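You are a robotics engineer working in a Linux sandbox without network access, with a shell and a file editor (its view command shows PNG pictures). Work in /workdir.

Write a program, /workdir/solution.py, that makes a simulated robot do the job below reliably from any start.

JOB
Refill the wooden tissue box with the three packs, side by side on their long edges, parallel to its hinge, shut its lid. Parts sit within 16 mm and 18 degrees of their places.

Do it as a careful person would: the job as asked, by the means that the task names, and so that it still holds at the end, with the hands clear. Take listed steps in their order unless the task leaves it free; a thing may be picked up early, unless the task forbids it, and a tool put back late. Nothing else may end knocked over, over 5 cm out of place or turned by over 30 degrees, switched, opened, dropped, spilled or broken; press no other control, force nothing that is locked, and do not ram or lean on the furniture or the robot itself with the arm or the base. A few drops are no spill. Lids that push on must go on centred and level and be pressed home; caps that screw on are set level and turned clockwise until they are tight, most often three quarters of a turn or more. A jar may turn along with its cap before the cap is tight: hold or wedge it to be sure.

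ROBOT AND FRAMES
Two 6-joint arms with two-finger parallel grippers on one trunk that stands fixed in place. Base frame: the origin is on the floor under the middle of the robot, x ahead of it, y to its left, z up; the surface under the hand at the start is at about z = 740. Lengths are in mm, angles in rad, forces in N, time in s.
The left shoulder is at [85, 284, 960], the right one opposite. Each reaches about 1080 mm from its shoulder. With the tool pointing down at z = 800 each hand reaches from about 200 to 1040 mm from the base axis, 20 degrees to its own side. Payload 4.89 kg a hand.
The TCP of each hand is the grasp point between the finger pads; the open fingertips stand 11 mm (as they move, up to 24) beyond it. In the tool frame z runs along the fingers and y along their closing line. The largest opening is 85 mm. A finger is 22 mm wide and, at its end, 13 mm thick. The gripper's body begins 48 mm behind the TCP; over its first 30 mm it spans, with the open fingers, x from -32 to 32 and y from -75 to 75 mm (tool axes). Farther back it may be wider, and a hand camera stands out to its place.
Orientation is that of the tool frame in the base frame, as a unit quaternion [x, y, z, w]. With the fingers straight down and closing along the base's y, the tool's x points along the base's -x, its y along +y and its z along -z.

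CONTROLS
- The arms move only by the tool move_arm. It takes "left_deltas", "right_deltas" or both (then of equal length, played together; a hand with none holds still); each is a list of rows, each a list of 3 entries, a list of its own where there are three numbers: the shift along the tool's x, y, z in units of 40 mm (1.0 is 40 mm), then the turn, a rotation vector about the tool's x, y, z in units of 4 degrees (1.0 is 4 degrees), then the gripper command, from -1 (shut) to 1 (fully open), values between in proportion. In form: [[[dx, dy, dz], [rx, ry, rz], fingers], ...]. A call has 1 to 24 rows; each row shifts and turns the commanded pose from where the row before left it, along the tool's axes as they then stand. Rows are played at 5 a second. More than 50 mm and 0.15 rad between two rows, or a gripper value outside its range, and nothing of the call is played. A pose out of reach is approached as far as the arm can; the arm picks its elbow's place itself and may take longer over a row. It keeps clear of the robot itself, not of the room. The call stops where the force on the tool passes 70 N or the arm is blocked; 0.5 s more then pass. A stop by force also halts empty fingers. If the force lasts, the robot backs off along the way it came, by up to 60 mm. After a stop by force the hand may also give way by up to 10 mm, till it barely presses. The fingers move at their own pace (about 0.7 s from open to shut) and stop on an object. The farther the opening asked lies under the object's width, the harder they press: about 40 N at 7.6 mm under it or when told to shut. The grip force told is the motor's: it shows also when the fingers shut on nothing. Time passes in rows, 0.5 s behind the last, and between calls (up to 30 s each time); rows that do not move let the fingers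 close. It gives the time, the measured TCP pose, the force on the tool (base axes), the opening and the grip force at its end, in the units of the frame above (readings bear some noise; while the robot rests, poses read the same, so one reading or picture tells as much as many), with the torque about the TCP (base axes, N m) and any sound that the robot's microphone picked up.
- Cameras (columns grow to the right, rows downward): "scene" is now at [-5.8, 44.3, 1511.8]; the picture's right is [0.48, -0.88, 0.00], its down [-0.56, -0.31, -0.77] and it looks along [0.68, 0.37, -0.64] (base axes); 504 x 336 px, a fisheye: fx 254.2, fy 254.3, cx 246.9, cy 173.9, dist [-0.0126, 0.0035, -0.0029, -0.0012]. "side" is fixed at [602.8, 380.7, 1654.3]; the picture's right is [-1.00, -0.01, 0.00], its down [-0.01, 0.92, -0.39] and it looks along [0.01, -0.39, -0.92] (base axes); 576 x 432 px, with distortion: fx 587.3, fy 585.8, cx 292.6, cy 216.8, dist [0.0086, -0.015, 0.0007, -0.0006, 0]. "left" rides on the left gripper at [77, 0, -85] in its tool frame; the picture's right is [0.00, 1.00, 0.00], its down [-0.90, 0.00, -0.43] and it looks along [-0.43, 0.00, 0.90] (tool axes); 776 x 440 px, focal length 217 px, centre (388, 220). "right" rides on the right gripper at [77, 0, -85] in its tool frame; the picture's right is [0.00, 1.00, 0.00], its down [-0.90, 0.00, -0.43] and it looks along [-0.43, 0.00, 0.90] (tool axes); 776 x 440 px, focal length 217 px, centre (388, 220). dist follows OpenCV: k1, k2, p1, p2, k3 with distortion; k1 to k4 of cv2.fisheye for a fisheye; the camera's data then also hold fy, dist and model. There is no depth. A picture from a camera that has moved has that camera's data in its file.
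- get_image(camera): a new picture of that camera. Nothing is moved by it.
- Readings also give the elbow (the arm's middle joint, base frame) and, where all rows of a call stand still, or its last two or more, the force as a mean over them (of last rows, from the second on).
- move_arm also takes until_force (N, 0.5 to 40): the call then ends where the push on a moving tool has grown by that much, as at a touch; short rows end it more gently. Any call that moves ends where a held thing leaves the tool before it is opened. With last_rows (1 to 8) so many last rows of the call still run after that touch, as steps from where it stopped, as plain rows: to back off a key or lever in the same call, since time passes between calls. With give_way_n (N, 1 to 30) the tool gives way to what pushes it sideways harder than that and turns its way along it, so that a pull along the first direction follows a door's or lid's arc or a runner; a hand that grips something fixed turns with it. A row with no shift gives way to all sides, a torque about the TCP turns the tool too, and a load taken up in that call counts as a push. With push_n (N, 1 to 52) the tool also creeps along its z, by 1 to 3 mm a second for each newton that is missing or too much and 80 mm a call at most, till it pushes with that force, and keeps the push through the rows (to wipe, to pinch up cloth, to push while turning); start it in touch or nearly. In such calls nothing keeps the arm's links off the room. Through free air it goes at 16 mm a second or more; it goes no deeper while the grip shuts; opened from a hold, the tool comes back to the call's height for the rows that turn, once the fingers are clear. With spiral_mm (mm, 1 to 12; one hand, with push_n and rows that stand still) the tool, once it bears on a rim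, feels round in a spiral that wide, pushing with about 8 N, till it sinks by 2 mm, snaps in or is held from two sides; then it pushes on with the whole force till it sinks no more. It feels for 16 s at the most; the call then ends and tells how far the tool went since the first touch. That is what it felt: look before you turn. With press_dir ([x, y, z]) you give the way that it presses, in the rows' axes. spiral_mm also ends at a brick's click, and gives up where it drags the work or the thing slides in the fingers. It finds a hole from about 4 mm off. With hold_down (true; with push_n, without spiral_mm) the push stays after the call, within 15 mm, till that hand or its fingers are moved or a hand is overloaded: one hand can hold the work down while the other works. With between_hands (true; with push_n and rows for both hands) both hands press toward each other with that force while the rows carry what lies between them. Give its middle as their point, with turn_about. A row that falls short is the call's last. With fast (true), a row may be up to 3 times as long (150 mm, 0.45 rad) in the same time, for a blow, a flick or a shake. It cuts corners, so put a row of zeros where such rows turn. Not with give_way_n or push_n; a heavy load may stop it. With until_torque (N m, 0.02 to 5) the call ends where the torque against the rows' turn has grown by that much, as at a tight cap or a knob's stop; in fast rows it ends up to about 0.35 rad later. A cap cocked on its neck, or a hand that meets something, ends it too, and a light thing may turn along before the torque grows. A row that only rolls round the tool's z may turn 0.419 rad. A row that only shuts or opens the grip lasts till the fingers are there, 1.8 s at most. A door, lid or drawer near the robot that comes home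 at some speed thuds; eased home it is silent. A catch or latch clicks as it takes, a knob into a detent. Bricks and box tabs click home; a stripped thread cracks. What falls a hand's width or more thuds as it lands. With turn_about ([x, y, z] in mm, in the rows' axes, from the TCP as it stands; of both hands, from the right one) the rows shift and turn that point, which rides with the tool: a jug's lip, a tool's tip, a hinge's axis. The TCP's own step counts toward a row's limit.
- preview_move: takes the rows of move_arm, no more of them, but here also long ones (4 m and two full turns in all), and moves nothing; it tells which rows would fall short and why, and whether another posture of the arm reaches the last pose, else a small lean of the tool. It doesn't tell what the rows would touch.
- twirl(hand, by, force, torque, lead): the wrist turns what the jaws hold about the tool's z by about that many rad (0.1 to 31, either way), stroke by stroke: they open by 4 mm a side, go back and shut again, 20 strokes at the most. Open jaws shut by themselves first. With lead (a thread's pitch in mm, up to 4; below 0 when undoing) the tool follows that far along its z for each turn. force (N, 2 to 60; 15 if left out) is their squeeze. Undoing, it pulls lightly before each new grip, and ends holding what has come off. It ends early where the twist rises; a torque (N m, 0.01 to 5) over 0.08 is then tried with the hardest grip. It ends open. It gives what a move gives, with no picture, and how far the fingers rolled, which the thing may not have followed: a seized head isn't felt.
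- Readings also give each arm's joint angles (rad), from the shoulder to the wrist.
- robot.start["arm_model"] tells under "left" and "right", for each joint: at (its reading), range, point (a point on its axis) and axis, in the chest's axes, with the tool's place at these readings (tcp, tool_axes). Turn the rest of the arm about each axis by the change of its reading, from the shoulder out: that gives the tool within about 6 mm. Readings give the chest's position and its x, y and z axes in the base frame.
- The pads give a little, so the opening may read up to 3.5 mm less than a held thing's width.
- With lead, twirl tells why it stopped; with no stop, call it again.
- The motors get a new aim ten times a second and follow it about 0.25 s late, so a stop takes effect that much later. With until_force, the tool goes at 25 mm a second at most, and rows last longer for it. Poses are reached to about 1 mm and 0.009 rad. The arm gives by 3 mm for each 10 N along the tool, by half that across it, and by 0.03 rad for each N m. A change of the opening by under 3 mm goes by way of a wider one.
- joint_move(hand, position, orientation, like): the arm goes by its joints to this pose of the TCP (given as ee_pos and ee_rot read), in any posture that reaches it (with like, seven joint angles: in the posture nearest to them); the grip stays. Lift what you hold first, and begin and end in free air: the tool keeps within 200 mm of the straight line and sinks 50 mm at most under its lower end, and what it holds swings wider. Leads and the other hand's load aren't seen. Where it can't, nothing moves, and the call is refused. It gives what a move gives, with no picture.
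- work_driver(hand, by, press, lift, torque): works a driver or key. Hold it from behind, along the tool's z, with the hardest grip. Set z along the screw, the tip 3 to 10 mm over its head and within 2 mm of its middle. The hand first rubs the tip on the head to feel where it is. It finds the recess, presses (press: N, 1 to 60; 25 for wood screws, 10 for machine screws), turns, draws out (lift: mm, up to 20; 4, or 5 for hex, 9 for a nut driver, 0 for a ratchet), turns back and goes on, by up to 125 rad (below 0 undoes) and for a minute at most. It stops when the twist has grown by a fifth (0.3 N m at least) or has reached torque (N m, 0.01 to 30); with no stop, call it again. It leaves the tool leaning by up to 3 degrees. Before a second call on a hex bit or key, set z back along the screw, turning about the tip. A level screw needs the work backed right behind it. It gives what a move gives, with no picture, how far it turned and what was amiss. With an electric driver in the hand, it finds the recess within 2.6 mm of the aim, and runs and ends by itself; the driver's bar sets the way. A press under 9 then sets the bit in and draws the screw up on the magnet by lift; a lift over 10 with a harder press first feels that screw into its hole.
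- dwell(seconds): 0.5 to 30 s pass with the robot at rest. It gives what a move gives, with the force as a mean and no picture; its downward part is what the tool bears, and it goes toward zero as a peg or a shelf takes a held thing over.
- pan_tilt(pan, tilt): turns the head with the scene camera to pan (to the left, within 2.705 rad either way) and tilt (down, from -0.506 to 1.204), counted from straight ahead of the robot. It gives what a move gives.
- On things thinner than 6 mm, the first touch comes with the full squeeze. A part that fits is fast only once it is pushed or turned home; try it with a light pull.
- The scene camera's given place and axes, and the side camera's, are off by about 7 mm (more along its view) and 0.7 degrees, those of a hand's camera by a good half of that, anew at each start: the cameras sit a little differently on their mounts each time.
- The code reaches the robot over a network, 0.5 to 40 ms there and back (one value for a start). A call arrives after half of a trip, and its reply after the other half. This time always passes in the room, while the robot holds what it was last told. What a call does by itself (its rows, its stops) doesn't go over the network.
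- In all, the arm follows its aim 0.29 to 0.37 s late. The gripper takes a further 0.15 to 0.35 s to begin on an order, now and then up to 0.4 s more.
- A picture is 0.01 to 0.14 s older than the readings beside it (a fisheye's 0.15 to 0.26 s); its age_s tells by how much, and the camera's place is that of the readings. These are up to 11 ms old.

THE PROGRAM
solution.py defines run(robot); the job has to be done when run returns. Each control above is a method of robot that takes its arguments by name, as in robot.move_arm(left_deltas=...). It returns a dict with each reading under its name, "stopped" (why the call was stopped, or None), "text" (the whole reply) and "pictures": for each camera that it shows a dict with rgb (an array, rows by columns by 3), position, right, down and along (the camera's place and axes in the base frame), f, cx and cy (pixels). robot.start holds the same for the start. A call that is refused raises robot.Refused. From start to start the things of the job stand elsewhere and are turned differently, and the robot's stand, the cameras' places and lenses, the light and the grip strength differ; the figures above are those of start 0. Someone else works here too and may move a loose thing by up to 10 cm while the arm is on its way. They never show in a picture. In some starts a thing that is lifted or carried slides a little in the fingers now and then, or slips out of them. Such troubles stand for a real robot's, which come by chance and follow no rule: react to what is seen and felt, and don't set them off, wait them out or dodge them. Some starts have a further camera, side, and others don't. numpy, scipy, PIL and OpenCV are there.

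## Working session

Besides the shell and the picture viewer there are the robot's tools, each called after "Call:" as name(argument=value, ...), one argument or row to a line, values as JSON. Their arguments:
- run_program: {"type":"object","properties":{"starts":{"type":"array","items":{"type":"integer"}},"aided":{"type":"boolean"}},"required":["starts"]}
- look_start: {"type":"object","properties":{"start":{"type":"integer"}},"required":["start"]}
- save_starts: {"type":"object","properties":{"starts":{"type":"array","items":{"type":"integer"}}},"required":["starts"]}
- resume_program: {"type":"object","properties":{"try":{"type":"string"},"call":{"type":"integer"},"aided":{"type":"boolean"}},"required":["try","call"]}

Start 0 reads:
time: 0.0
left_ee_pos: [597.0, 382.5, 1082.5]
left_ee_rot: [0.0, 1.0, 0.0, 0.0]
left_contact_force: [0.5, 0.1, -0.3]
left_torque: [-0.01, -0.02, -0.06]
left_opening: 85.1
left_gripper_force: 0.1
left_joint angles: [-0.182, 0.08, 0.0, 1.642, 1.723, 1.571, -0.182]
left_elbow: [96.0, 420.9, 1384.4]
right_ee_pos: [593.0, -183.6, 1033.9]
right_ee_rot: [0.0, 1.0, 0.0, 0.0]
right_contact_force: [0.1, 0.3, -0.1]
right_torque: [0.01, -0.04, 0.0]
right_opening: 84.8
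right_gripper_force: 0.1
right_joint angles: [0.185, 0.209, 0.0, 1.618, 1.827, 1.571, 0.185]
right_elbow: [145.5, -397.7, 1377.6]
chest position: [-0.2, 0.0, 960.1]
chest axes: [[1.0, 0.0, 0.0], [0.0, 1.0, 0.0], [0.0, 0.0, 1.0]]
head pan, tilt: [0.504, 0.689]
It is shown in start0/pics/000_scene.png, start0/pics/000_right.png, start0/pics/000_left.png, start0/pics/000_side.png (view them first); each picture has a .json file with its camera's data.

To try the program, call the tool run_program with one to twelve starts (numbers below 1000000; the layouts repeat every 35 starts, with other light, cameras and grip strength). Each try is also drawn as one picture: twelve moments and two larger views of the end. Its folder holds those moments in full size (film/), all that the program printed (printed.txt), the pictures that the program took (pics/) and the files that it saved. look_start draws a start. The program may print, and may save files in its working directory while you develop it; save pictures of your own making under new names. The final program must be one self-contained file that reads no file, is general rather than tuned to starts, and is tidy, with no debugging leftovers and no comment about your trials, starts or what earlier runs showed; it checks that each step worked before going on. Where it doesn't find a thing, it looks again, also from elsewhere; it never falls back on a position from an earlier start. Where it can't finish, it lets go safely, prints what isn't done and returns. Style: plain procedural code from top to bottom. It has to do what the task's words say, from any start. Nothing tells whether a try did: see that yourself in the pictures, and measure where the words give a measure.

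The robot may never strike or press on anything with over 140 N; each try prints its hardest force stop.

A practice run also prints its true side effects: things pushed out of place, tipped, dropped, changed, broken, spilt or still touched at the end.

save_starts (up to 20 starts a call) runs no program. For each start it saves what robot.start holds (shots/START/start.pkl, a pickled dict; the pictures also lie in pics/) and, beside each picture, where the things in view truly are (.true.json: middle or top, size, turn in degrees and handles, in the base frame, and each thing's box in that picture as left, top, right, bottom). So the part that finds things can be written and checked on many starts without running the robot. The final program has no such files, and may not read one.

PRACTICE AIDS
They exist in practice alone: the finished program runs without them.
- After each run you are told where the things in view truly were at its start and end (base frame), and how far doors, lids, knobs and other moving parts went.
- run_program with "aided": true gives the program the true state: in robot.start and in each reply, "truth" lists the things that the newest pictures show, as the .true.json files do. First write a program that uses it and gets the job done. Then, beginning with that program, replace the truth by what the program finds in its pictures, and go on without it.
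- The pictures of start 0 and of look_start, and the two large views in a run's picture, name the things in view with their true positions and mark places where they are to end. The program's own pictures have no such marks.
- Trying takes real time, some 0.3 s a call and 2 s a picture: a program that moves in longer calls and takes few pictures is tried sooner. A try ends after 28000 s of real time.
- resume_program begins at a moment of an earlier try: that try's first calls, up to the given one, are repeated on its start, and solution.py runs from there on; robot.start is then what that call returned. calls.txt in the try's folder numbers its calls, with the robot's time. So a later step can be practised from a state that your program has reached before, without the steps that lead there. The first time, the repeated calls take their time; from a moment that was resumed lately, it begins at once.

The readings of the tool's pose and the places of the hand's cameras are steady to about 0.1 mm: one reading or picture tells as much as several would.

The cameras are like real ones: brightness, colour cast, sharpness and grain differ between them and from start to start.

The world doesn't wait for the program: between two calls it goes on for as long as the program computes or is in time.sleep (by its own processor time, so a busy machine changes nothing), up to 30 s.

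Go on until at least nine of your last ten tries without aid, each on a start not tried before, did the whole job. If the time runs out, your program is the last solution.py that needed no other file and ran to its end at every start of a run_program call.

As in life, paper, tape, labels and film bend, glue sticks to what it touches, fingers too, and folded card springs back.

```bash
cd /workdir; ls -laR . | head -60; cat start0/pics/*.json; nproc; free -g; python3 -c "import cv2, scipy, numpy; print(cv2.__version__, scipy.__version__, numpy.__version__)"; pip list 2>/dev/null
```

```text
.:
total 16
drwxr-xr-x  4 agent agent 4096 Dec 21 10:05 .
drwxr-xr-x 22 root  root  4096 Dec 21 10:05 ..
drwxr-xr-x  2 agent agent 4096 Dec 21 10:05 pics
drwxr-xr-x  3 agent agent 4096 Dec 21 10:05 start0

./pics:
total 8
drwxr-xr-x 2 agent agent 4096 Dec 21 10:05 .
drwxr-xr-x 4 agent agent 4096 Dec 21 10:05 ..

./start0:
total 12
drwxr-xr-x 3 agent agent 4096 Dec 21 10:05 .
drwxr-xr-x 4 agent agent 4096 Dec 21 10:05 ..
drwxr-xr-x 2 agent agent 4096 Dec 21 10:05 pics

./start0/pics:
total 1432
drwxr-xr-x 2 agent agent   4096 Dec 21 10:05 .
drwxr-xr-x 3 agent agent   4096 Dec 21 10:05 ..
-rw-r--r-- 1 agent agent    195 Jan  1  1970 000_left.json
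-rw-r--r-- 1 agent agent 415328 Jan  1  1970 000_left.png
-rw-r--r-- 1 agent agent    193 Jan  1  1970 000_right.json
-rw-r--r-- 1 agent agent 454012 Jan  1  1970 000_right.png
-rw-r--r-- 1 agent agent    270 Jan  1  1970 000_scene.json
-rw-r--r-- 1 agent agent 273455 Jan  1  1970 000_scene.png
-rw-r--r-- 1 agent agent    273 Jan  1  1970 000_side.json
-rw-r--r-- 1 agent agent 292230 Jan  1  1970 000_side.png
{"position": [520.2, 382.8, 1167.2], "right": [-0.0002, 1.0, -0.0005], "down": [0.9035, 0.0004, 0.4287], "along": [0.4287, -0.0004, -0.9035], "f": 217.2, "cx": 388.0, "cy": 220.0, "age_s": 0.021}{"position": [515.8, -183.7, 1118.7], "right": [-0.0, 1.0, -0.0003], "down": [0.9034, 0.0001, 0.4288], "along": [0.4288, -0.0002, -0.9034], "f": 217.2, "cx": 388.0, "cy": 220.0, "age_s": 0.049}{"position": [-5.8, 44.3, 1511.8], "right": [0.4834, -0.8754, 0.0], "down": [-0.5567, -0.3074, -0.7717], "along": [0.6756, 0.373, -0.636], "f": 254.2, "cx": 246.9, "cy": 173.9, "fy": 254.3, "dist": [-0.0126, 0.0035, -0.0029, -0.0012], "model": "fisheye", "age_s": 0.187}{"position": [602.8, 380.7, 1654.3], "right": [-0.9999, -0.0148, 0.0], "down": [-0.0136, 0.9207, -0.39], "along": [0.0058, -0.3899, -0.9208], "f": 587.3, "cx": 292.6, "cy": 216.8, "fy": 585.8, "dist": [0.0086, -0.015, 0.0007, -0.0006, 0], "model": "radial", "age_s": 0.073}2
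               total        used        free      shared  buff/cache   available
Mem:               3           0           3           0           0           3
Swap:              0           0           0
4.12.0 1.16.1 2.3.5
```

View /workdir/start0/pics/000_scene.png

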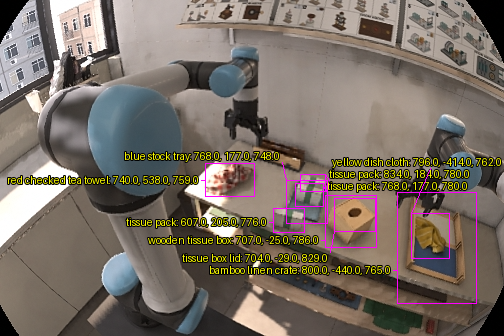

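View /workdir/start0/pics/000_right.png

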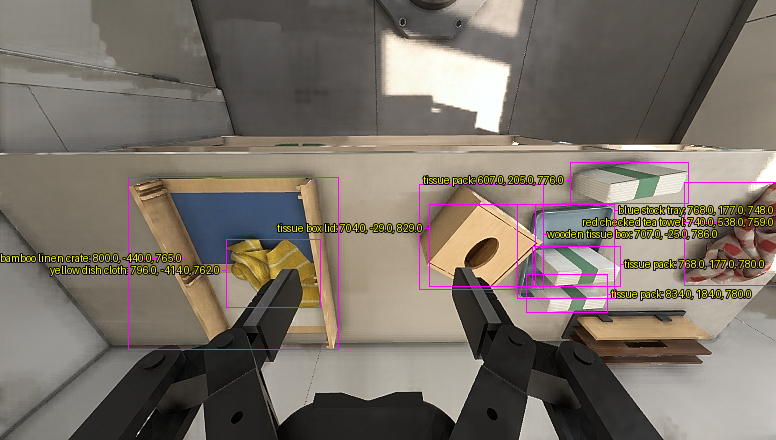

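View /workdir/start0/pics/000_left.png

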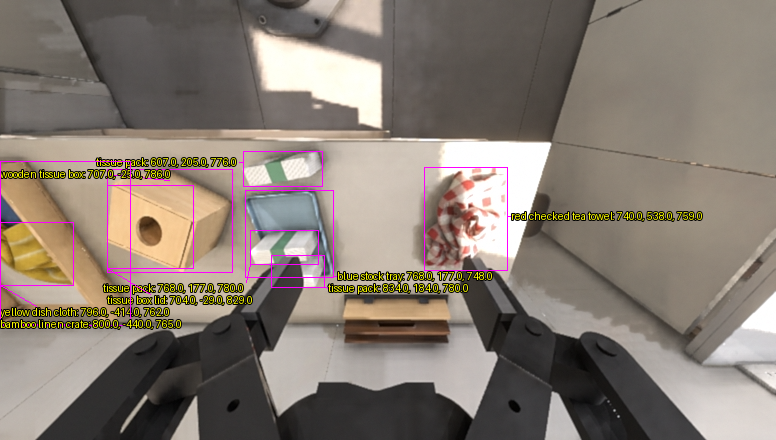

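View /workdir/start0/pics/000_side.png

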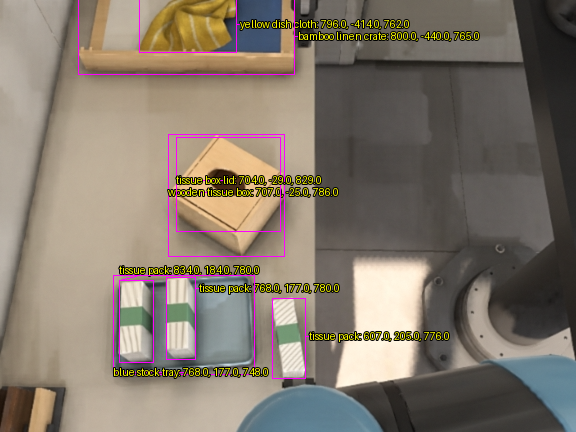

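Call:
save_starts(
  starts=[0,1,2,3,4,5,6,7,8,9,10,11,12,13,14,15,16,17,18,19],
)

```text
shots/0: start.pkl, pics/000_scene.true.json, pics/000_right.true.json, pics/000_left.true.json, pics/000_side.true.json
shots/1: start.pkl, pics/000_scene.true.json, pics/000_right.true.json, pics/000_left.true.json, pics/000_side.true.json
shots/2: start.pkl, pics/000_scene.true.json, pics/000_right.true.json, pics/000_left.true.json, pics/000_side.true.json
shots/3: start.pkl, pics/000_scene.true.json, pics/000_right.true.json, pics/000_left.true.json, pics/000_side.true.json
shots/4: start.pkl, pics/000_scene.true.json, pics/000_right.true.json, pics/000_left.true.json, pics/000_side.true.json
shots/5: start.pkl, pics/000_scene.true.json, pics/000_right.true.json, pics/000_left.true.json, pics/000_side.true.json
shots/6: start.pkl, pics/000_scene.true.json, pics/000_right.true.json, pics/000_left.true.json, pics/000_side.true.json
shots/7: start.pkl, pics/000_scene.true.json, pics/000_right.true.json, pics/000_left.true.json, pics/000_side.true.json
shots/8: start.pkl, pics/000_scene.true.json, pics/000_right.true.json, pics/000_left.true.json, pics/000_side.true.json
shots/9: start.pkl, pics/000_scene.true.json, pics/000_right.true.json, pics/000_left.true.json, pics/000_side.true.json
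shots/10: start.pkl, pics/000_scene.true.json, pics/000_right.true.json, pics/000_left.true.json, pics/000_side.true.json
shots/11: start.pkl, pics/000_scene.true.json, pics/000_right.true.json, pics/000_left.true.json, pics/000_side.true.json
shots/12: start.pkl, pics/000_scene.true.json, pics/000_right.true.json, pics/000_left.true.json, pics/000_side.true.json
shots/13: start.pkl, pics/000_scene.true.json, pics/000_right.true.json, pics/000_left.true.json, pics/000_side.true.json
shots/14: start.pkl, pics/000_scene.true.json, pics/000_right.true.json, pics/000_left.true.json, pics/000_side.true.json
shots/15: start.pkl, pics/000_scene.true.json, pics/000_right.true.json, pics/000_left.true.json, pics/000_side.true.json
shots/16: start.pkl, pics/000_scene.true.json, pics/000_right.true.json, pics/000_left.true.json, pics/000_side.true.json
shots/17: start.pkl, pics/000_scene.true.json, pics/000_right.true.json, pics/000_left.true.json, pics/000_side.true.json
shots/18: start.pkl, pics/000_scene.true.json, pics/000_right.true.json, pics/000_left.true.json, pics/000_side.true.json
shots/19: start.pkl, pics/000_scene.true.json, pics/000_right.true.json, pics/000_left.true.json, pics/000_side.true.json
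```

Call:
look_start(
  start=1,
)

```text
time: 0.0
left_ee_pos: [626.2, 367.5, 1070.0]
left_ee_rot: [0.0, 1.0, 0.0, 0.0]
left_contact_force: [0.0, -0.5, 0.6]
left_torque: [-0.05, 0.04, 0.02]
left_opening: 85.0
left_gripper_force: 0.1
left_joint angles: [-0.145, 0.157, 0.0, 1.587, 1.745, 1.571, -0.145]
left_elbow: [125.4, 419.9, 1383.6]
right_ee_pos: [544.7, -131.5, 1112.0]
right_ee_rot: [0.0, 1.0, 0.0, 0.0]
right_contact_force: [0.0, 0.3, 0.3]
right_torque: [0.05, -0.01, 0.03]
right_opening: 85.3
right_gripper_force: 0.0
right_joint angles: [0.297, 0.134, 0.0, 1.506, 1.641, 1.571, 0.297]
right_elbow: [113.5, -396.8, 1380.2]
chest position: [-0.1, 0.0, 960.0]
chest axes: [[1.0, 0.0, 0.0], [0.0, 1.0, 0.0], [0.0, 0.0, 1.0]]
head pan, tilt: [0.023, 0.756]
pictures: runs/002_start1/pics/000_scene.png, runs/002_start1/pics/000_right.png, runs/002_start1/pics/000_left.png, runs/002_start1/pics/000_side.png
```

Call:
save_starts(
  starts=[20,21,22,23,24,25,26,27,28,29,30,31,32,33,34],
)

```text
shots/20: start.pkl, pics/000_scene.true.json, pics/000_right.true.json, pics/000_left.true.json, pics/000_side.true.json
shots/21: start.pkl, pics/000_scene.true.json, pics/000_right.true.json, pics/000_left.true.json, pics/000_side.true.json
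shots/22: start.pkl, pics/000_scene.true.json, pics/000_right.true.json, pics/000_left.true.json, pics/000_side.true.json
shots/23: start.pkl, pics/000_scene.true.json, pics/000_right.true.json, pics/000_left.true.json, pics/000_side.true.json
shots/24: start.pkl, pics/000_scene.true.json, pics/000_right.true.json, pics/000_left.true.json, pics/000_side.true.json
shots/25: start.pkl, pics/000_scene.true.json, pics/000_right.true.json, pics/000_left.true.json, pics/000_side.true.json
shots/26: start.pkl, pics/000_scene.true.json, pics/000_right.true.json, pics/000_left.true.json, pics/000_side.true.json
shots/27: start.pkl, pics/000_scene.true.json, pics/000_right.true.json, pics/000_left.true.json, pics/000_side.true.json
shots/28: start.pkl, pics/000_scene.true.json, pics/000_right.true.json, pics/000_left.true.json, pics/000_side.true.json
shots/29: start.pkl, pics/000_scene.true.json, pics/000_right.true.json, pics/000_left.true.json, pics/000_side.true.json
shots/30: start.pkl, pics/000_scene.true.json, pics/000_right.true.json, pics/000_left.true.json, pics/000_side.true.json
shots/31: start.pkl, pics/000_scene.true.json, pics/000_right.true.json, pics/000_left.true.json, pics/000_side.true.json
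shots/32: start.pkl, pics/000_scene.true.json, pics/000_right.true.json, pics/000_left.true.json, pics/000_side.true.json
shots/33: start.pkl, pics/000_scene.true.json, pics/000_right.true.json, pics/000_left.true.json, pics/000_side.true.json
shots/34: start.pkl, pics/000_scene.true.json, pics/000_right.true.json, pics/000_left.true.json, pics/000_side.true.json
```

```bash
cd /workdir; ls shots/0 shots/0/pics; cat shots/0/pics/000_right.true.json; echo; cat shots/1/pics/000_right.true.json; echo; python3 -c "
import pickle
d=pickle.load(open('shots/0/start.pkl','rb'))
for k,v in d.items():
    if k=='pictures':
        for c,p in v.items(): print(c,{a:(b if a!='rgb' else b.shape) for a,b in p.items()})
    else: print(k,repr(v))
"
```

```text
shots/0:
pics
start.pkl

shots/0/pics:
000_left.json
000_left.png
000_left.true.json
000_right.json
000_right.png
000_right.true.json
000_scene.json
000_scene.png
000_scene.true.json
000_side.json
000_side.png
000_side.true.json
{"time_s": 0.0, "things": [{"name": "wooden tissue box", "centre": [707.0, -25.0, 786.0], "size": [130.0, 127.0, 92.0], "yaw": -32.0, "tilt": 0, "foot_top_z": [740.0, 832.0], "box": [419, 184, 543, 289]}, {"name": "tissue pack", "centre": [607.0, 205.0, 776.0], "size": [106.0, 32.0, 73.0], "yaw": 100.0, "tilt": 0, "foot_top_z": [740.0, 813.0], "box": [570, 162, 688, 203]}, {"name": "tissue pack", "centre": [768.0, 177.0, 780.0], "size": [106.0, 32.0, 73.0], "yaw": -85.0, "tilt": 0, "foot_top_z": [744.0, 817.0], "box": [532, 246, 620, 286]}, {"name": "tissue pack", "centre": [834.0, 184.0, 780.0], "size": [106.0, 32.0, 73.0], "yaw": -85.0, "tilt": 0, "foot_top_z": [744.0, 817.0], "box": [526, 274, 607, 312]}, {"name": "tissue box lid", "centre": [704.0, -29.0, 829.0], "handles": [[675.0, -75.0, 829.0]], "moves":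 "turns", "axis": [-0.85, 0.53, 0.0], "pivot": [734.0, 19.0, 829.0], "now": -0.0, "shut_open": [0.0, 104.0], "box": [429, 204, 535, 286]}, {"name": "red checked tea towel", "centre": [740.0, 538.0, 759.0], "corners": [[621.0, 610.0, 754.0], [619.0, 524.0, 741.0], [835.0, 473.0, 751.0], [858.0, 525.0, 741.0]], "top_z": 797.0, "box": [684, 182, 776, 285]}, {"name": "yellow dish cloth", "centre": [796.0, -414.0, 762.0], "corners": [[801.0, -326.0, 750.0], [724.0, -466.0, 781.0], [810.0, -500.0, 751.0], [898.0, -339.0, 752.0]], "top_z": 793.0, "box": [226, 239, 320, 307]}, {"name": "blue stock tray", "centre": [768.0, 177.0, 748.0], "size": [140.0, 210.0, 16.0], "yaw": -85.0, "tilt": 0, "foot_top_z": [740.0, 756.0], "box": [517, 204, 614, 298]}, {"name": "bamboo linen crate", "centre": [800.0, -440.0, 765.0], "size": [274.0, 390.0, 50.0], "yaw": -90.0, "tilt": 0, "foot_top_z": [740.0, 790.0], "box": [128, 177, 338, 349]}]}
{"time_s": 0.0, "things": [{"name": "wooden tissue box", "centre": [792.0, -107.0, 786.0], "size": [130.0, 127.0, 92.0], "yaw": -116.0, "tilt": 0, "foot_top_z": [740.0, 832.0], "box": [362, 227, 442, 310]}, {"name": "tissue pack", "centre": [715.0, 109.0, 780.0], "size": [106.0, 32.0, 73.0], "yaw": -87.0, "tilt": 0, "foot_top_z": [744.0, 817.0], "box": [468, 224, 532, 254]}, {"name": "tissue pack", "centre": [781.0, 112.0, 780.0], "size": [106.0, 32.0, 73.0], "yaw": -87.0, "tilt": 0, "foot_top_z": [744.0, 817.0], "box": [465, 249, 525, 277]}, {"name": "tissue pack", "centre": [865.0, 103.0, 780.0], "size": [106.0, 32.0, 73.0], "yaw": 94.0, "tilt": 0, "foot_top_z": [744.0, 817.0], "box": [457, 276, 479, 306]}, {"name": "red checked tea towel", "centre": [790.0, 438.0, 759.0], "corners": [[671.0, 510.0, 754.0], [669.0, 424.0, 741.0], [885.0, 373.0, 751.0], [908.0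, 425.0, 741.0]], "top_z": 797.0, "box": [576, 208, 675, 290]}, {"name": "tissue box lid", "centre": [788.0, -105.0, 829.0], "handles": [[739.0, -81.0, 829.0]], "moves": "turns", "axis": [0.44, 0.9, 0.0], "pivot": [838.0, -130.0, 829.0], "now": -0.0, "shut_open": [0.0, 104.0], "box": [366, 248, 439, 306]}, {"name": "blue stock tray", "centre": [781.0, 112.0, 748.0], "size": [140.0, 210.0, 16.0], "yaw": -88.0, "tilt": 0, "foot_top_z": [740.0, 756.0], "box": [455, 214, 525, 289]}]}
stopped None
text 'time: 0.0\nleft_ee_pos: [597.0, 382.5, 1082.5]\nleft_ee_rot: [0.0, 1.0, 0.0, 0.0]\nleft_contact_force: [0.5, 0.1, -0.3]\nleft_torque: [-0.01, -0.02, -0.06]\nleft_opening: 85.1\nleft_gripper_force: 0.1\nleft_joint angles: [-0.182, 0.08, 0.0, 1.642, 1.723, 1.571, -0.182]\nleft_elbow: [96.0, 420.9, 1384.4]\nright_ee_pos: [593.0, -183.6, 1033.9]\nright_ee_rot: [0.0, 1.0, 0.0, 0.0]\nright_contact_force: [0.1, 0.3, -0.1]\nright_torque: [0.01, -0.04, 0.0]\nright_opening: 84.8\nright_gripper_force: 0.1\nright_joint angles: [0.185, 0.209, 0.0, 1.618, 1.827, 1.571, 0.185]\nright_elbow: [145.5, -397.7, 1377.6]\nchest position: [-0.2, 0.0, 960.1]\nchest axes: [[1.0, 0.0, 0.0], [0.0, 1.0, 0.0], [0.0, 0.0, 1.0]]\nhead pan, tilt: [0.504, 0.689]'
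time 0.0
left_ee_pos [597.0, 382.5, 1082.5]
left_ee_rot [0.0, 1.0, 0.0, 0.0]
left_contact_force [0.5, 0.1, -0.3]
left_torque [-0.01, -0.02, -0.06]
left_opening 85.1
left_gripper_force 0.1
left_joint angles [-0.182, 0.08, 0.0, 1.642, 1.723, 1.571, -0.182]
left_elbow [96.0, 420.9, 1384.4]
right_ee_pos [593.0, -183.6, 1033.9]
right_ee_rot [0.0, 1.0, 0.0, 0.0]
right_contact_force [0.1, 0.3, -0.1]
right_torque [0.01, -0.04, 0.0]
right_opening 84.8
right_gripper_force 0.1
right_joint angles [0.185, 0.209, 0.0, 1.618, 1.827, 1.571, 0.185]
right_elbow [145.5, -397.7, 1377.6]
chest position [-0.2, 0.0, 960.1]
chest axes [[1.0, 0.0, 0.0], [0.0, 1.0, 0.0], [0.0, 0.0, 1.0]]
head pan, tilt [0.504, 0.689]
scene {'position': array([  -5.8,   44.3, 1511.8]), 'right': array([ 0.4834, -0.8754,  0.    ]), 'down': array([-0.5567, -0.3074, -0.7717]), 'along': array([ 0.6756,  0.373 , -0.636 ]), 'f': 254.2, 'cx': 246.9, 'cy': 173.9, 'fy': 254.3, 'dist': array([-0.0126,  0.0035, -0.0029, -0.0012]), 'model': 'fisheye', 'age_s': 0.187, 'rgb': (336, 504, 3)}
right {'position': array([ 515.8, -183.7, 1118.7]), 'right': array([-0.e+00,  1.e+00, -3.e-04]), 'down': array([9.034e-01, 1.000e-04, 4.288e-01]), 'along': array([ 4.288e-01, -2.000e-04, -9.034e-01]), 'f': 217.2, 'cx': 388.0, 'cy': 220.0, 'age_s': 0.049, 'rgb': (440, 776, 3)}
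left {'position': array([ 520.2,  382.8, 1167.2]), 'right': array([-2.e-04,  1.e+00, -5.e-04]), 'down': array([9.035e-01, 4.000e-04, 4.287e-01]), 'along': array([ 4.287e-01, -4.000e-04, -9.035e-01]), 'f': 217.2, 'cx': 388.0, 'cy': 220.0, 'age_s': 0.021, 'rgb': (440, 776, 3)}
side {'position': array([ 602.8,  380.7, 1654.3]), 'right': array([-0.9999, -0.0148,  0.    ]), 'down': array([-0.0136,  0.9207, -0.39  ]), 'along': array([ 0.0058, -0.3899, -0.9208]), 'f': 587.3, 'cx': 292.6, 'cy': 216.8, 'fy': 585.8, 'dist': array([ 0.0086, -0.015 ,  0.0007, -0.0006,  0.    ]), 'model': 'radial', 'age_s': 0.073, 'rgb': (432, 576, 3)}
arm_model {'left': {'at': [-0.18186, 0.07976, 0.0, 1.64253, 1.72229, 1.5708, -0.18169], 'range': [[-2.96706, 2.96706], [-1.65806, 1.95477], [0.0, 0.0], [0.03491, 2.86234], [-1.15192, 4.76475], [-2.96706, 2.96706], [-3.05433, 3.05433]], 'point': [[60.0, 420.0, 0.0], [85.0, 284.3, 0.0], [85.0, 284.3, 0.0], [94.5, 419.2, 423.7], [475.7, 489.3, 364.5], [498.6, 364.4, 364.5], [597.0, 382.5, 264.5]], 'axis': [[0.0, 0.0, -1.0], [-0.1808, 0.9835, 0.0], [0.0, 0.0, 0.0], [-0.1808, 0.9835, 0.0], [0.1808, -0.9835, 0.0], [0.9835, 0.1808, 0.0001], [-0.0001, 0.0, 1.0]], 'slides': [False, False, False, False, False, False, False], 'tcp': [597.0, 382.5, 122.5], 'tool_axes': [[-1.0, -0.0001, -0.0001], [-0.0001, 1.0, 0.0], [0.0001, 0.0, -1.0]]}, 'right': {'at': [0.1857, 0.20961, 0.0, 1.61809, 1.82771, 1.5708, 0.1857], 'range': [[-2.96706, 2.96706], [-1.65806, 1.95477], [0.0, 0.0], [0.03491, 2.86234], [-1.15192, 4.76475], [-2.96706, 2.96706], [-3.05433, 3.05433]], 'point': [[60.0, -420.0, 0.0], [34.5, -284.4, 0.0], [34.5, -284.4, 0.0], [145.6, -396.8, 415.7], [518.2, -326.8, 316.1], [494.8, -202.0, 316.1], [593.1, -183.5, 216.1]], 'axis': [[0.0, 0.0, 1.0], [-0.1846, 0.9828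, 0.0], [0.0, 0.0, 0.0], [-0.1846, 0.9828, 0.0], [0.1846, -0.9828, 0.0], [-0.9828, -0.1846, 0.0], [0.0, 0.0, -1.0]], 'slides': [False, False, False, False, False, False, False], 'tcp': [593.1, -183.5, 74.1], 'tool_axes': [[-1.0, 0.0, 0.0], [0.0, 1.0, 0.0], [0.0, 0.0, -1.0]]}}
```

View /workdir/runs/002_start1/pics/000_right.png

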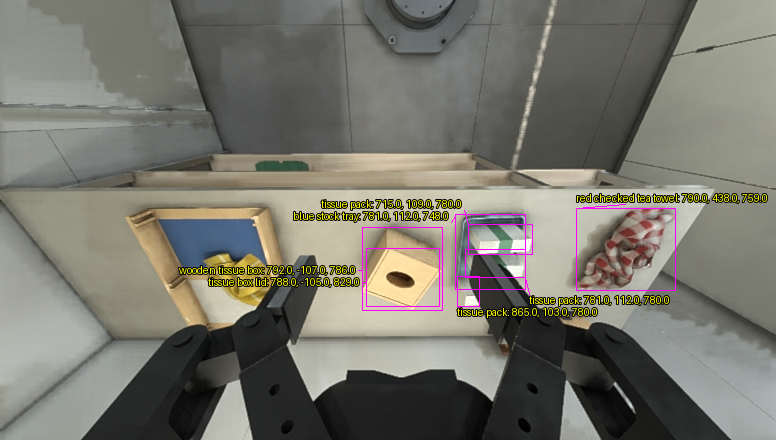

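```bash
cd /workdir; cat > tab.py <<'E'
import json,glob,pickle,numpy as np
for s in range(35):
    T={}
    packs=[]
    for c in ['scene','right','left','side']:
        try: j=json.load(open(f'shots/{s}/pics/000_{c}.true.json'))
        except: continue
        for t in j['things']:
            if t['name']=='tissue pack':
                if not any(p['centre']==t['centre'] for p in packs): packs.append(t)
            else: T[t['name']]=t
    d=pickle.load(open(f'shots/{s}/start.pkl','rb'))
    b=T['wooden tissue box'];l=T['tissue box lid'];tr=T['blue stock tray']
    h=np.array(l['handles'][0])-np.array(l['pivot'])
    print(s,'box',b['centre'],b['size'],b['yaw'],'front dir',round(np.degrees(np.arctan2(h[1],h[0]))),'now',l['now'],l['shut_open'],'tray',tr['centre'],tr['yaw'],'cams',list(d['pictures']))
    print('     packs',[(p['centre'],p['yaw'],p['size'],p['tilt']) for p in packs])
    print('     other',[(k,v['centre']) for k,v in T.items() if k not in('wooden tissue box','tissue box lid','blue stock tray')],'L',d['left_ee_pos'],'R',d['right_ee_pos'],d['head pan, tilt'])
E
python3 tab.py
```

```text
0 box [707.0, -25.0, 786.0] [130.0, 127.0, 92.0] -32.0 front dir -122 now -0.0 [0.0, 104.0] tray [768.0, 177.0, 748.0] -85.0 cams ['scene', 'right', 'left', 'side']
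     packs [([607.0, 205.0, 776.0], 100.0, [106.0, 32.0, 73.0], 0), ([768.0, 177.0, 780.0], -85.0, [106.0, 32.0, 73.0], 0), ([834.0, 184.0, 780.0], -85.0, [106.0, 32.0, 73.0], 0)]
     other [('red checked tea towel', [740.0, 538.0, 759.0]), ('yellow dish cloth', [796.0, -414.0, 762.0]), ('bamboo linen crate', [800.0, -440.0, 765.0])] L [597.0, 382.5, 1082.5] R [593.0, -183.6, 1033.9] [0.504, 0.689]
1 box [792.0, -107.0, 786.0] [130.0, 127.0, 92.0] -116.0 front dir 154 now -0.0 [0.0, 104.0] tray [781.0, 112.0, 748.0] -88.0 cams ['scene', 'right', 'left', 'side']
     packs [([715.0, 109.0, 780.0], -87.0, [106.0, 32.0, 73.0], 0), ([781.0, 112.0, 780.0], -87.0, [106.0, 32.0, 73.0], 0), ([865.0, 103.0, 780.0], 94.0, [106.0, 32.0, 73.0], 0)]
     other [('red checked tea towel', [790.0, 438.0, 759.0])] L [626.2, 367.5, 1070.0] R [544.7, -131.5, 1112.0] [0.023, 0.756]
2 box [745.0, -174.0, 786.0] [130.0, 127.0, 92.0] -175.0 front dir 95 now -0.0 [0.0, 104.0] tray [743.0, 61.0, 748.0] -81.0 cams ['scene', 'right', 'left', 'side']
     packs [([678.0, 51.0, 780.0], -81.0, [106.0, 32.0, 73.0], 0), ([743.0, 61.0, 780.0], -81.0, [106.0, 32.0, 73.0], 0), ([934.0, 29.0, 776.0], -56.0, [106.0, 32.0, 73.0], 0)]
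     other [('red checked tea towel', [740.0, 388.0, 759.0]), ('pale divider', [953.0, 260.0, 774.0]), ('dark end board', [1017.0, 260.0, 782.0]), ('board stand', [985.0, 260.0, 752.0])] L [710.1, 361.5, 1011.5] R [565.8, -246.2, 1085.4] [-0.25, 0.354]Traceback (most recent call last):
  File "/workdir/tab.py", line 13, in <module>
    b=T['wooden tissue box'];l=T['tissue box lid'];tr=T['blue stock tray']
                                                      ~^^^^^^^^^^^^^^^^^^^
KeyError: 'blue stock tray'
```

```bash
cd /workdir; sed -i "s/tr=T\['blue stock tray'\]/tr=T.get('blue stock tray',{'centre':None,'yaw':None})/; s/b=T\['wooden tissue box'\];l=T\['tissue box lid'\]/b=T.get('wooden tissue box');l=T.get('tissue box lid')/" tab.py; sed -i "s/p\['yaw'\],p\['size'\],p\['tilt'\]/p['yaw'],p['size'][1],p['tilt']/" tab.py; python3 tab.py | sed 's/\.0\b//g'
```

```text
0 box [707, -25, 786] [130, 127, 92] -32 front dir -122 now -0 [0, 104] tray [768, 177, 748] -85 cams ['scene', 'right', 'left', 'side']
     packs [([607, 205, 776], 100, 32, 0), ([768, 177, 780], -85, 32, 0), ([834, 184, 780], -85, 32, 0)]
     other [('red checked tea towel', [740, 538, 759]), ('yellow dish cloth', [796, -414, 762]), ('bamboo linen crate', [800, -440, 765])] L [597, 382.5, 1082.5] R [593, -183.6, 1033.9] [0.504, 0.689]
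1 box [792, -107, 786] [130, 127, 92] -116 front dir 154 now -0 [0, 104] tray [781, 112, 748] -88 cams ['scene', 'right', 'left', 'side']
     packs [([715, 109, 780], -87, 32, 0), ([781, 112, 780], -87, 32, 0), ([865, 103, 780], 94, 32, 0)]
     other [('red checked tea towel', [790, 438, 759])] L [626.2, 367.5, 1070] R [544.7, -131.5, 1112] [0.023, 0.756]
2 box [745, -174, 786] [130, 127, 92] -175 front dir 95 now -0 [0, 104] tray [743, 61, 748] -81 cams ['scene', 'right', 'left', 'side']
     packs [([678, 51, 780], -81, 32, 0), ([743, 61, 780], -81, 32, 0), ([934, 29, 776], -56, 32, 0)]
     other [('red checked tea towel', [740, 388, 759]), ('pale divider', [953, 260, 774]), ('dark end board', [1017, 260, 782]), ('board stand', [985, 260, 752])] L [710.1, 361.5, 1011.5] R [565.8, -246.2, 1085.4] [-0.25, 0.354]
3 box [882, -151, 786] [130, 127, 92] 76 front dir -14 now -0 [0, 104] tray None None cams ['scene', 'right', 'left', 'side']
     packs [([828, -16, 776], 151, 32, 0), ([905, 120, 780], -90, 32, 0), ([942, 250, 776], 0, 32, 0)]
     other [] L [552.1, 245.8, 1047.6] R [528.5, -186.7, 1057.5] [0.072, 0.705]
4 box [736, -198, 786] [130, 127, 92] -75 front dir -165 now -0 [0, 104] tray [731, 154, 748] -82 cams ['scene', 'right', 'left', 'side']
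     packs [([666, 145, 780], -82, 32, 0), ([754, 185, 780], -16, 32, 0), ([724, 27, 776], -5, 32, 0)]
     other [('red checked tea towel', [740, 488, 759])] L [595.6, 230.5, 1038.8] R [633.8, -174.5, 1082.2] [0.237, 0.368]
5 box [799, -207, 786] [130, 127, 92] -56 front dir -146 now -0 [0, 104] tray [802, 159, 748] -69 cams ['scene', 'right', 'left', 'side']
     packs [([720, 40, 776], -8, 32, 0), ([802, 159, 780], -69, 32, 0), ([923, -41, 776], -179, 32, 0)]
     other [('yellow dish cloth', [846, -464, 762])] L [517.8, 214.9, 1021.1] R [611.7, -252.7, 1056.3] [-0.079, 0.773]
6 box [752, -156, 786] [130, 127, 92] -19 front dir -109 now -0 [0, 104] tray [737, 63, 748] -84 cams ['scene', 'right', 'left', 'side']
     packs [([671, 56, 780], -84, 32, 0), ([761, 79, 780], 170, 32, 0), ([926, -46, 776], 47, 32, 0)]
     other [('red checked tea towel', [740, 388, 759]), ('yellow dish cloth', [796, -564, 762])] L [507.8, 237.6, 1035] R [671.1, -297.6, 1072.3] [0.394, 0.983]
7 box [794, -200, 786] [130, 127, 92] 143 front dir 53 now -0 [0, 104] tray [792, 147, 748] -96 cams ['scene', 'right', 'left', 'side']
     packs [([727, 153, 780], -96, 32, 0), ([759, -32, 776], 169, 32, 0), ([942, 81, 776], -83, 32, 0)]
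     other [('red checked tea towel', [790, 488, 759]), ('yellow dish cloth', [846, -464, 762]), ('bamboo linen crate', [850, -490, 765])] L [654.8, 312.5, 1084] R [627.7, -315.6, 1093.7] [-0.031, 0.96]
8 box [827, -131, 786] [130, 127, 92] 100 front dir 10 now -0 [0, 104] tray [745, 183, 748] -89 cams ['scene', 'right', 'left', 'side']
     packs [([681, 40, 776], 85, 32, 0), ([745, 183, 780], -89, 32, 0), ([811, 184, 780], -89, 32, 0)]
     other [('red checked tea towel', [790, 538, 759]), ('pale divider', [1003, 410, 774]), ('dark end board', [1035, 410, 782])] L [669.3, 321.9, 1024.3] R [515.6, -220, 1026] [-0.14, 0.88]
9 box [797, -124, 786] [130, 127, 92] 135 front dir 45 now -0 [0, 104] tray [780, 218, 748] -81 cams ['scene', 'right', 'left', 'side']
     packs [([715, 207, 780], -81, 32, 0), ([780, 218, 780], -81, 32, 0), ([922, 61, 776], 48, 32, 0)]
     other [('red checked tea towel', [740, 538, 759]), ('yellow dish cloth', [796, -414, 762]), ('bamboo linen crate', [800, -440, 765])] L [572.4, 348.3, 1043.2] R [641.1, -148.6, 1017.7] [-0.086, 0.937]
10 box [709, -169, 786] [130, 127, 92] -23 front dir -113 now -0 [0, 104] tray [740, 115, 748] -104 cams ['scene', 'right', 'left', 'side']
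     packs [([675, 131, 780], -104, 32, 0), ([772, -52, 776], 176, 32, 0), ([953, 2, 776], 87, 32, 0)]
     other [('yellow dish cloth', [796, -514, 762]), ('bamboo linen crate', [800, -540, 765])] L [529, 185.2, 1118.2] R [605.4, -320.5, 1056.9] [0.019, 0.913]
11 box [771, -226, 786] [130, 127, 92] -38 front dir -127 now -0 [0, 104] tray [769, 76, 748] -78 cams ['scene', 'right', 'left', 'side']
     packs [([601, 77, 776], -67, 32, 0), ([769, 76, 780], -78, 32, 0), ([834, 91, 780], -78, 32, 0)]
     other [('red checked tea towel', [740, 438, 759]), ('yellow dish cloth', [796, -514, 762]), ('pale divider', [953, 310, 774]), ('bamboo linen crate', [800, -540, 765]), ('dark end board', [985, 310, 782])] L [654.4, 260.1, 1057.6] R [605.5, -307.9, 1054.5] [0.126, 0.438]
12 box [803, -144, 786] [130, 127, 92] 144 front dir 54 now -0 [0, 104] tray [729, 95, 748] -101 cams ['scene', 'right', 'left', 'side']
     packs [([641, -95, 776], -52, 32, 0), ([729, 95, 780], -101, 32, 0), ([793, 82, 780], -101, 32, 0)]
     other [('yellow dish cloth', [796, -514, 762]), ('bamboo linen crate', [800, -540, 765])] L [519.8, 210, 1109.3] R [656.7, -328.8, 1029] [-0.009, 0.543]
13 box [729, -227, 786] [130, 127, 92] -56 front dir -146 now -0 [0, 104] tray [689, 161, 748] -88 cams ['scene', 'right', 'left', 'side']
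     packs [([639, 35, 776], 9, 32, 0), ([840, -75, 776], -159, 32, 0), ([950, 24, 776], 75, 32, 0)]
     other [('yellow dish cloth', [796, -464, 762]), ('bamboo linen crate', [800, -490, 765])] L [535.6, 164.7, 1099] R [691.1, -365.6, 1042.1] [0.049, 0.867]
14 box [742, -240, 786] [130, 127, 92] 121 front dir 31 now -0 [0, 104] tray None None cams ['scene', 'right', 'left', 'side']
     packs [([678, 43, 776], -88, 32, 0), ([814, 103, 780], -85, 32, 0), ([842, -58, 776], -16, 32, 0)]
     other [] L [538.3, 156.3, 1070.6] R [596.6, -343.1, 1101.6] [-0.017, 0.942]
15 box [718, -164, 786] [130, 127, 92] -126 front dir 143 now -0 [0, 104] tray [775, 149, 748] -119 cams ['scene', 'right', 'left', 'side']
     packs [([680, 23, 776], -52, 32, 0), ([748, 173, 780], 63, 32, 0), ([832, 117, 780], -119, 32, 0)]
     other [('red checked tea towel', [790, 488, 759])] L [532, 288.9, 1053.5] R [574.1, -184.3, 1071.2] [0.169, 0.953]
16 box [720, -235, 786] [130, 127, 92] -141 front dir 130 now -0 [0, 104] tray [735, 29, 748] -88 cams ['scene', 'right', 'left', 'side']
     packs [([669, 26, 780], -88, 32, 0), ([731, -97, 776], 19, 32, 0), ([811, 39, 780], 88, 32, 0)]
     other [('red checked tea towel', [740, 388, 759]), ('pale divider', [953, 260, 774]), ('dark end board', [985, 260, 782])] L [653.2, 166.8, 1050.9] R [466.4, -310.6, 1116.6] [-0.216, 0.759]
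17 box [873, -204, 786] [130, 127, 92] -80 front dir -170 now -0 [0, 104] tray None None cams ['scene', 'right', 'left', 'side']
     packs [([747, 45, 776], 106, 32, 0), ([876, 70, 780], -107, 32, 0), ([967, 57, 780], -92, 32, 0)]
     other [] L [518.3, 213.5, 1039.6] R [524.6, -196.8, 1067.6] [-0.079, 0.721]
18 box [773, -47, 786] [130, 127, 92] -32 front dir -122 now -0 [0, 104] tray [757, 160, 748] -94 cams ['scene', 'right', 'left', 'side']
     packs [([714, 259, 776], -15, 32, 0), ([829, 158, 780], 84, 32, 0), ([881, 197, 776], -93, 32, 0)]
     other [('red checked tea towel', [740, 538, 759]), ('pale divider', [953, 410, 774]), ('dark end board', [985, 410, 782]), ('board stand', [985, 410, 752])] L [641.7, 374.1, 1028.8] R [548.3, -115.5, 1069.1] [0.047, 0.927]
19 box [736, -196, 786] [130, 127, 92] -16 front dir -106 now -0 [0, 104] tray [815, 127, 748] -90 cams ['scene', 'right', 'left', 'side']
     packs [([660, 133, 776], 74, 32, 0), ([808, 101, 780], 12, 32, 0), ([795, -6, 776], 148, 32, 0)]
     other [('red checked tea towel', [790, 488, 759]), ('yellow dish cloth', [846, -464, 762])] L [639.1, 291.5, 1064.4] R [608, -218, 1053.8] [-0.38, 0.689]
20 box [852, -108, 786] [130, 127, 92] -20 front dir -109 now -0 [0, 104] tray None None cams ['scene', 'right', 'left', 'side']
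     packs [([810, 212, 780], -62, 32, 0), ([869, 243, 780], -62, 32, 0), ([927, 274, 780], -62, 32, 0)]
     other [] L [586.2, 365.4, 1116.4] R [549.8, -108.8, 1045] [-0.045, 0.754]
21 box [745, -76, 786] [130, 127, 92] 1 front dir -89 now -0 [0, 104] tray [818, 120, 748] -79 cams ['scene', 'right', 'left', 'side']
     packs [([674, 161, 776], 52, 32, 0), ([818, 120, 780], -79, 32, 0), ([883, 132, 780], -79, 32, 0)]
     other [('red checked tea towel', [790, 488, 759])] L [586.9, 332.4, 1057.6] R [615.1, -177.6, 1084.6] [0.07, 0.74]
22 box [816, 31, 786] [130, 127, 92] -36 front dir -126 now -0 [0, 104] tray None None cams ['scene', 'right', 'left', 'side']
     packs [([789, 250, 780], -98, 32, 0), ([914, 329, 776], 162, 32, 0), ([920, 231, 780], -98, 32, 0)]
     other [] L [469.5, 425.9, 1049.3] R [558.9, -39.3, 1060.5] [0.094, 0.737]
23 box [845, -111, 786] [130, 127, 92] 101 front dir 11 now -0 [0, 104] tray [826, 218, 748] -101 cams ['scene', 'right', 'left', 'side']
     packs [([664, 80, 776], -45, 32, 0), ([826, 218, 780], -101, 32, 0), ([865, 48, 776], -124, 32, 0)]
     other [('red checked tea towel', [790, 538, 759]), ('pale divider', [1003, 410, 774])] L [637.7, 351.5, 1020.8] R [543, -138.2, 1073.6] [0.358, 0.941]
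24 box [868, -148, 786] [130, 127, 92] -10 front dir -100 now -0 [0, 104] tray [865, 187, 748] -90 cams ['scene', 'right', 'left', 'side']
     packs [([823, 191, 780], 83, 32, 0), ([802, 25, 776], 108, 32, 0), ([931, 187, 780], -90, 32, 0)]
     other [('yellow dish cloth', [896, -414, 762])] L [533.3, 259.5, 1024.2] R [645, -200.2, 1067.1] [0.14, 0.778]
25 box [820, -170, 786] [130, 127, 92] 56 front dir -34 now -0 [0, 104] tray [777, 207, 748] -114 cams ['scene', 'right', 'left', 'side']
     packs [([722, 13, 776], -147, 32, 0), ([777, 207, 780], -114, 32, 0), ([855, 5, 776], 2, 32, 0)]
     other [('red checked tea towel', [790, 538, 759]), ('pale divider', [1003, 410, 774])] L [645.6, 287.1, 1011.4] R [587.5, -285.4, 1114.9] [-0.183, 0.948]
26 box [833, -208, 786] [130, 127, 92] 16 front dir -74 now -0 [0, 104] tray [875, 104, 748] -104 cams ['scene', 'right', 'left', 'side']
     packs [([719, -6, 776], -64, 32, 0), ([875, 104, 780], -104, 32, 0), ([939, 88, 780], -104, 32, 0)]
     other [('red checked tea towel', [840, 438, 759])] L [628.3, 328.6, 1038] R [573.3, -303.1, 1068.7] [0.04, 1.014]
27 box [728, -278, 786] [130, 127, 92] -73 front dir -163 now -0 [0, 104] tray [778, 47, 748] -98 cams ['scene', 'right', 'left', 'side']
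     packs [([641, -33, 776], 106, 32, 0), ([737, 48, 780], -98, 32, 0), ([947, -124, 776], -120, 32, 0)]
     other [('red checked tea towel', [740, 388, 759])] L [576.1, 184.1, 1098.8] R [496.8, -259.5, 1057.2] [0.037, 0.86]
28 box [895, -153, 786] [130, 127, 92] 106 front dir 16 now -0 [0, 104] tray None None cams ['scene', 'right', 'left', 'side']
     packs [([780, 180, 776], -88, 32, 0), ([942, 206, 780], -100, 32, 0), ([873, 24, 776], 47, 32, 0)]
     other [] L [521.3, 206.1, 1095.9] R [556.4, -223.6, 1021.1] [-0.026, 0.691]
29 box [726, -114, 786] [130, 127, 92] -39 front dir -129 now -0 [0, 104] tray [736, 111, 748] -74 cams ['scene', 'right', 'left', 'side']
     packs [([673, 93, 780], -74, 32, 0), ([750, 101, 780], 141, 32, 0), ([923, 89, 776], -107, 32, 0)]
     other [('red checked tea towel', [740, 438, 759]), ('pale divider', [953, 310, 774]), ('dark end board', [985, 310, 782])] L [660.6, 324.5, 1075.5] R [537.9, -157.6, 1103.7] [-0.012, 0.485]
30 box [791, -190, 786] [130, 127, 92] -161 front dir 109 now -0 [0, 104] tray [830, 146, 748] -84 cams ['scene', 'right', 'left', 'side']
     packs [([764, 139, 780], -84, 32, 0), ([827, -38, 776], 4, 32, 0), ([983, -29, 776], 103, 32, 0)]
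     other [('red checked tea towel', [790, 488, 759])] L [589.6, 201.1, 1032.7] R [562.1, -278.5, 1088.7] [-0.026, 0.728]
31 box [768, -96, 786] [130, 127, 92] -178 front dir 92 now -0 [0, 104] tray [736, 185, 748] -103 cams ['scene', 'right', 'left', 'side']
     packs [([694, 41, 776], -160, 32, 0), ([787, 165, 780], 78, 32, 0), ([940, 31, 776], 127, 32, 0)]
     other [('yellow dish cloth', [796, -414, 762])] L [491.7, 269.1, 1093.8] R [528.4, -187.1, 1022] [0.136, 0.787]
32 box [799, -254, 786] [130, 127, 92] 35 front dir -55 now -0 [0, 104] tray [726, 65, 748] -91 cams ['scene', 'right', 'left', 'side']
     packs [([743, -113, 776], -165, 32, 0), ([765, 50, 780], 134, 32, 0), ([965, -124, 776], 92, 32, 0)]
     other [('red checked tea towel', [740, 388, 759]), ('yellow dish cloth', [796, -564, 762]), ('pale divider', [953, 260, 774])] L [618.2, 110.1, 1023.7] R [584.3, -380.4, 1090.3] [-0.141, 0.742]
33 box [841, -139, 786] [130, 127, 92] -153 front dir 117 now -0 [0, 104] tray [812, 165, 748] -95 cams ['scene', 'right', 'left', 'side']
     packs [([732, -4, 776], 15, 32, 0), ([812, 165, 780], -95, 32, 0), ([878, 160, 780], -95, 32, 0)]
     other [('red checked tea towel', [790, 488, 759])] L [594, 295.5, 1081.6] R [508.2, -236, 1098.6] [-0.127, 0.78]
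34 box [788, -216, 786] [130, 127, 92] -157 front dir 113 now -0 [0, 104] tray [786, 64, 748] -93 cams ['scene', 'right', 'left', 'side']
     packs [([739, -70, 776], 160, 32, 0), ([786, 64, 780], -93, 32, 0), ([974, 1, 776], -51, 32, 0)]
     other [('red checked tea towel', [790, 438, 759])] L [646.3, 251.3, 1075.9] R [507.5, -237.6, 1077.1] [-0.222, 0.791]
```

```bash
cd /workdir; cat > mont.py <<'E'
import cv2,numpy as np
for k in range(3):
    ims=[]
    for s in range(12*k,min(35,12*k+12)):
        im=cv2.imread(f'shots/{s}/pics/000_side.png')
        im=cv2.resize(im,(480,360),interpolation=cv2.INTER_AREA)
        cv2.putText(im,str(s),(5,25),0,0.9,(0,0,255),2)
        ims.append(im)
    while len(ims)<12: ims.append(ims[0]*0)
    cv2.imwrite(f'pics/m{k}.png',np.vstack([np.hstack(ims[4*i:4*i+4]) for i in range(3)]))
E
python3 mont.py
```

```text
(no output)
```

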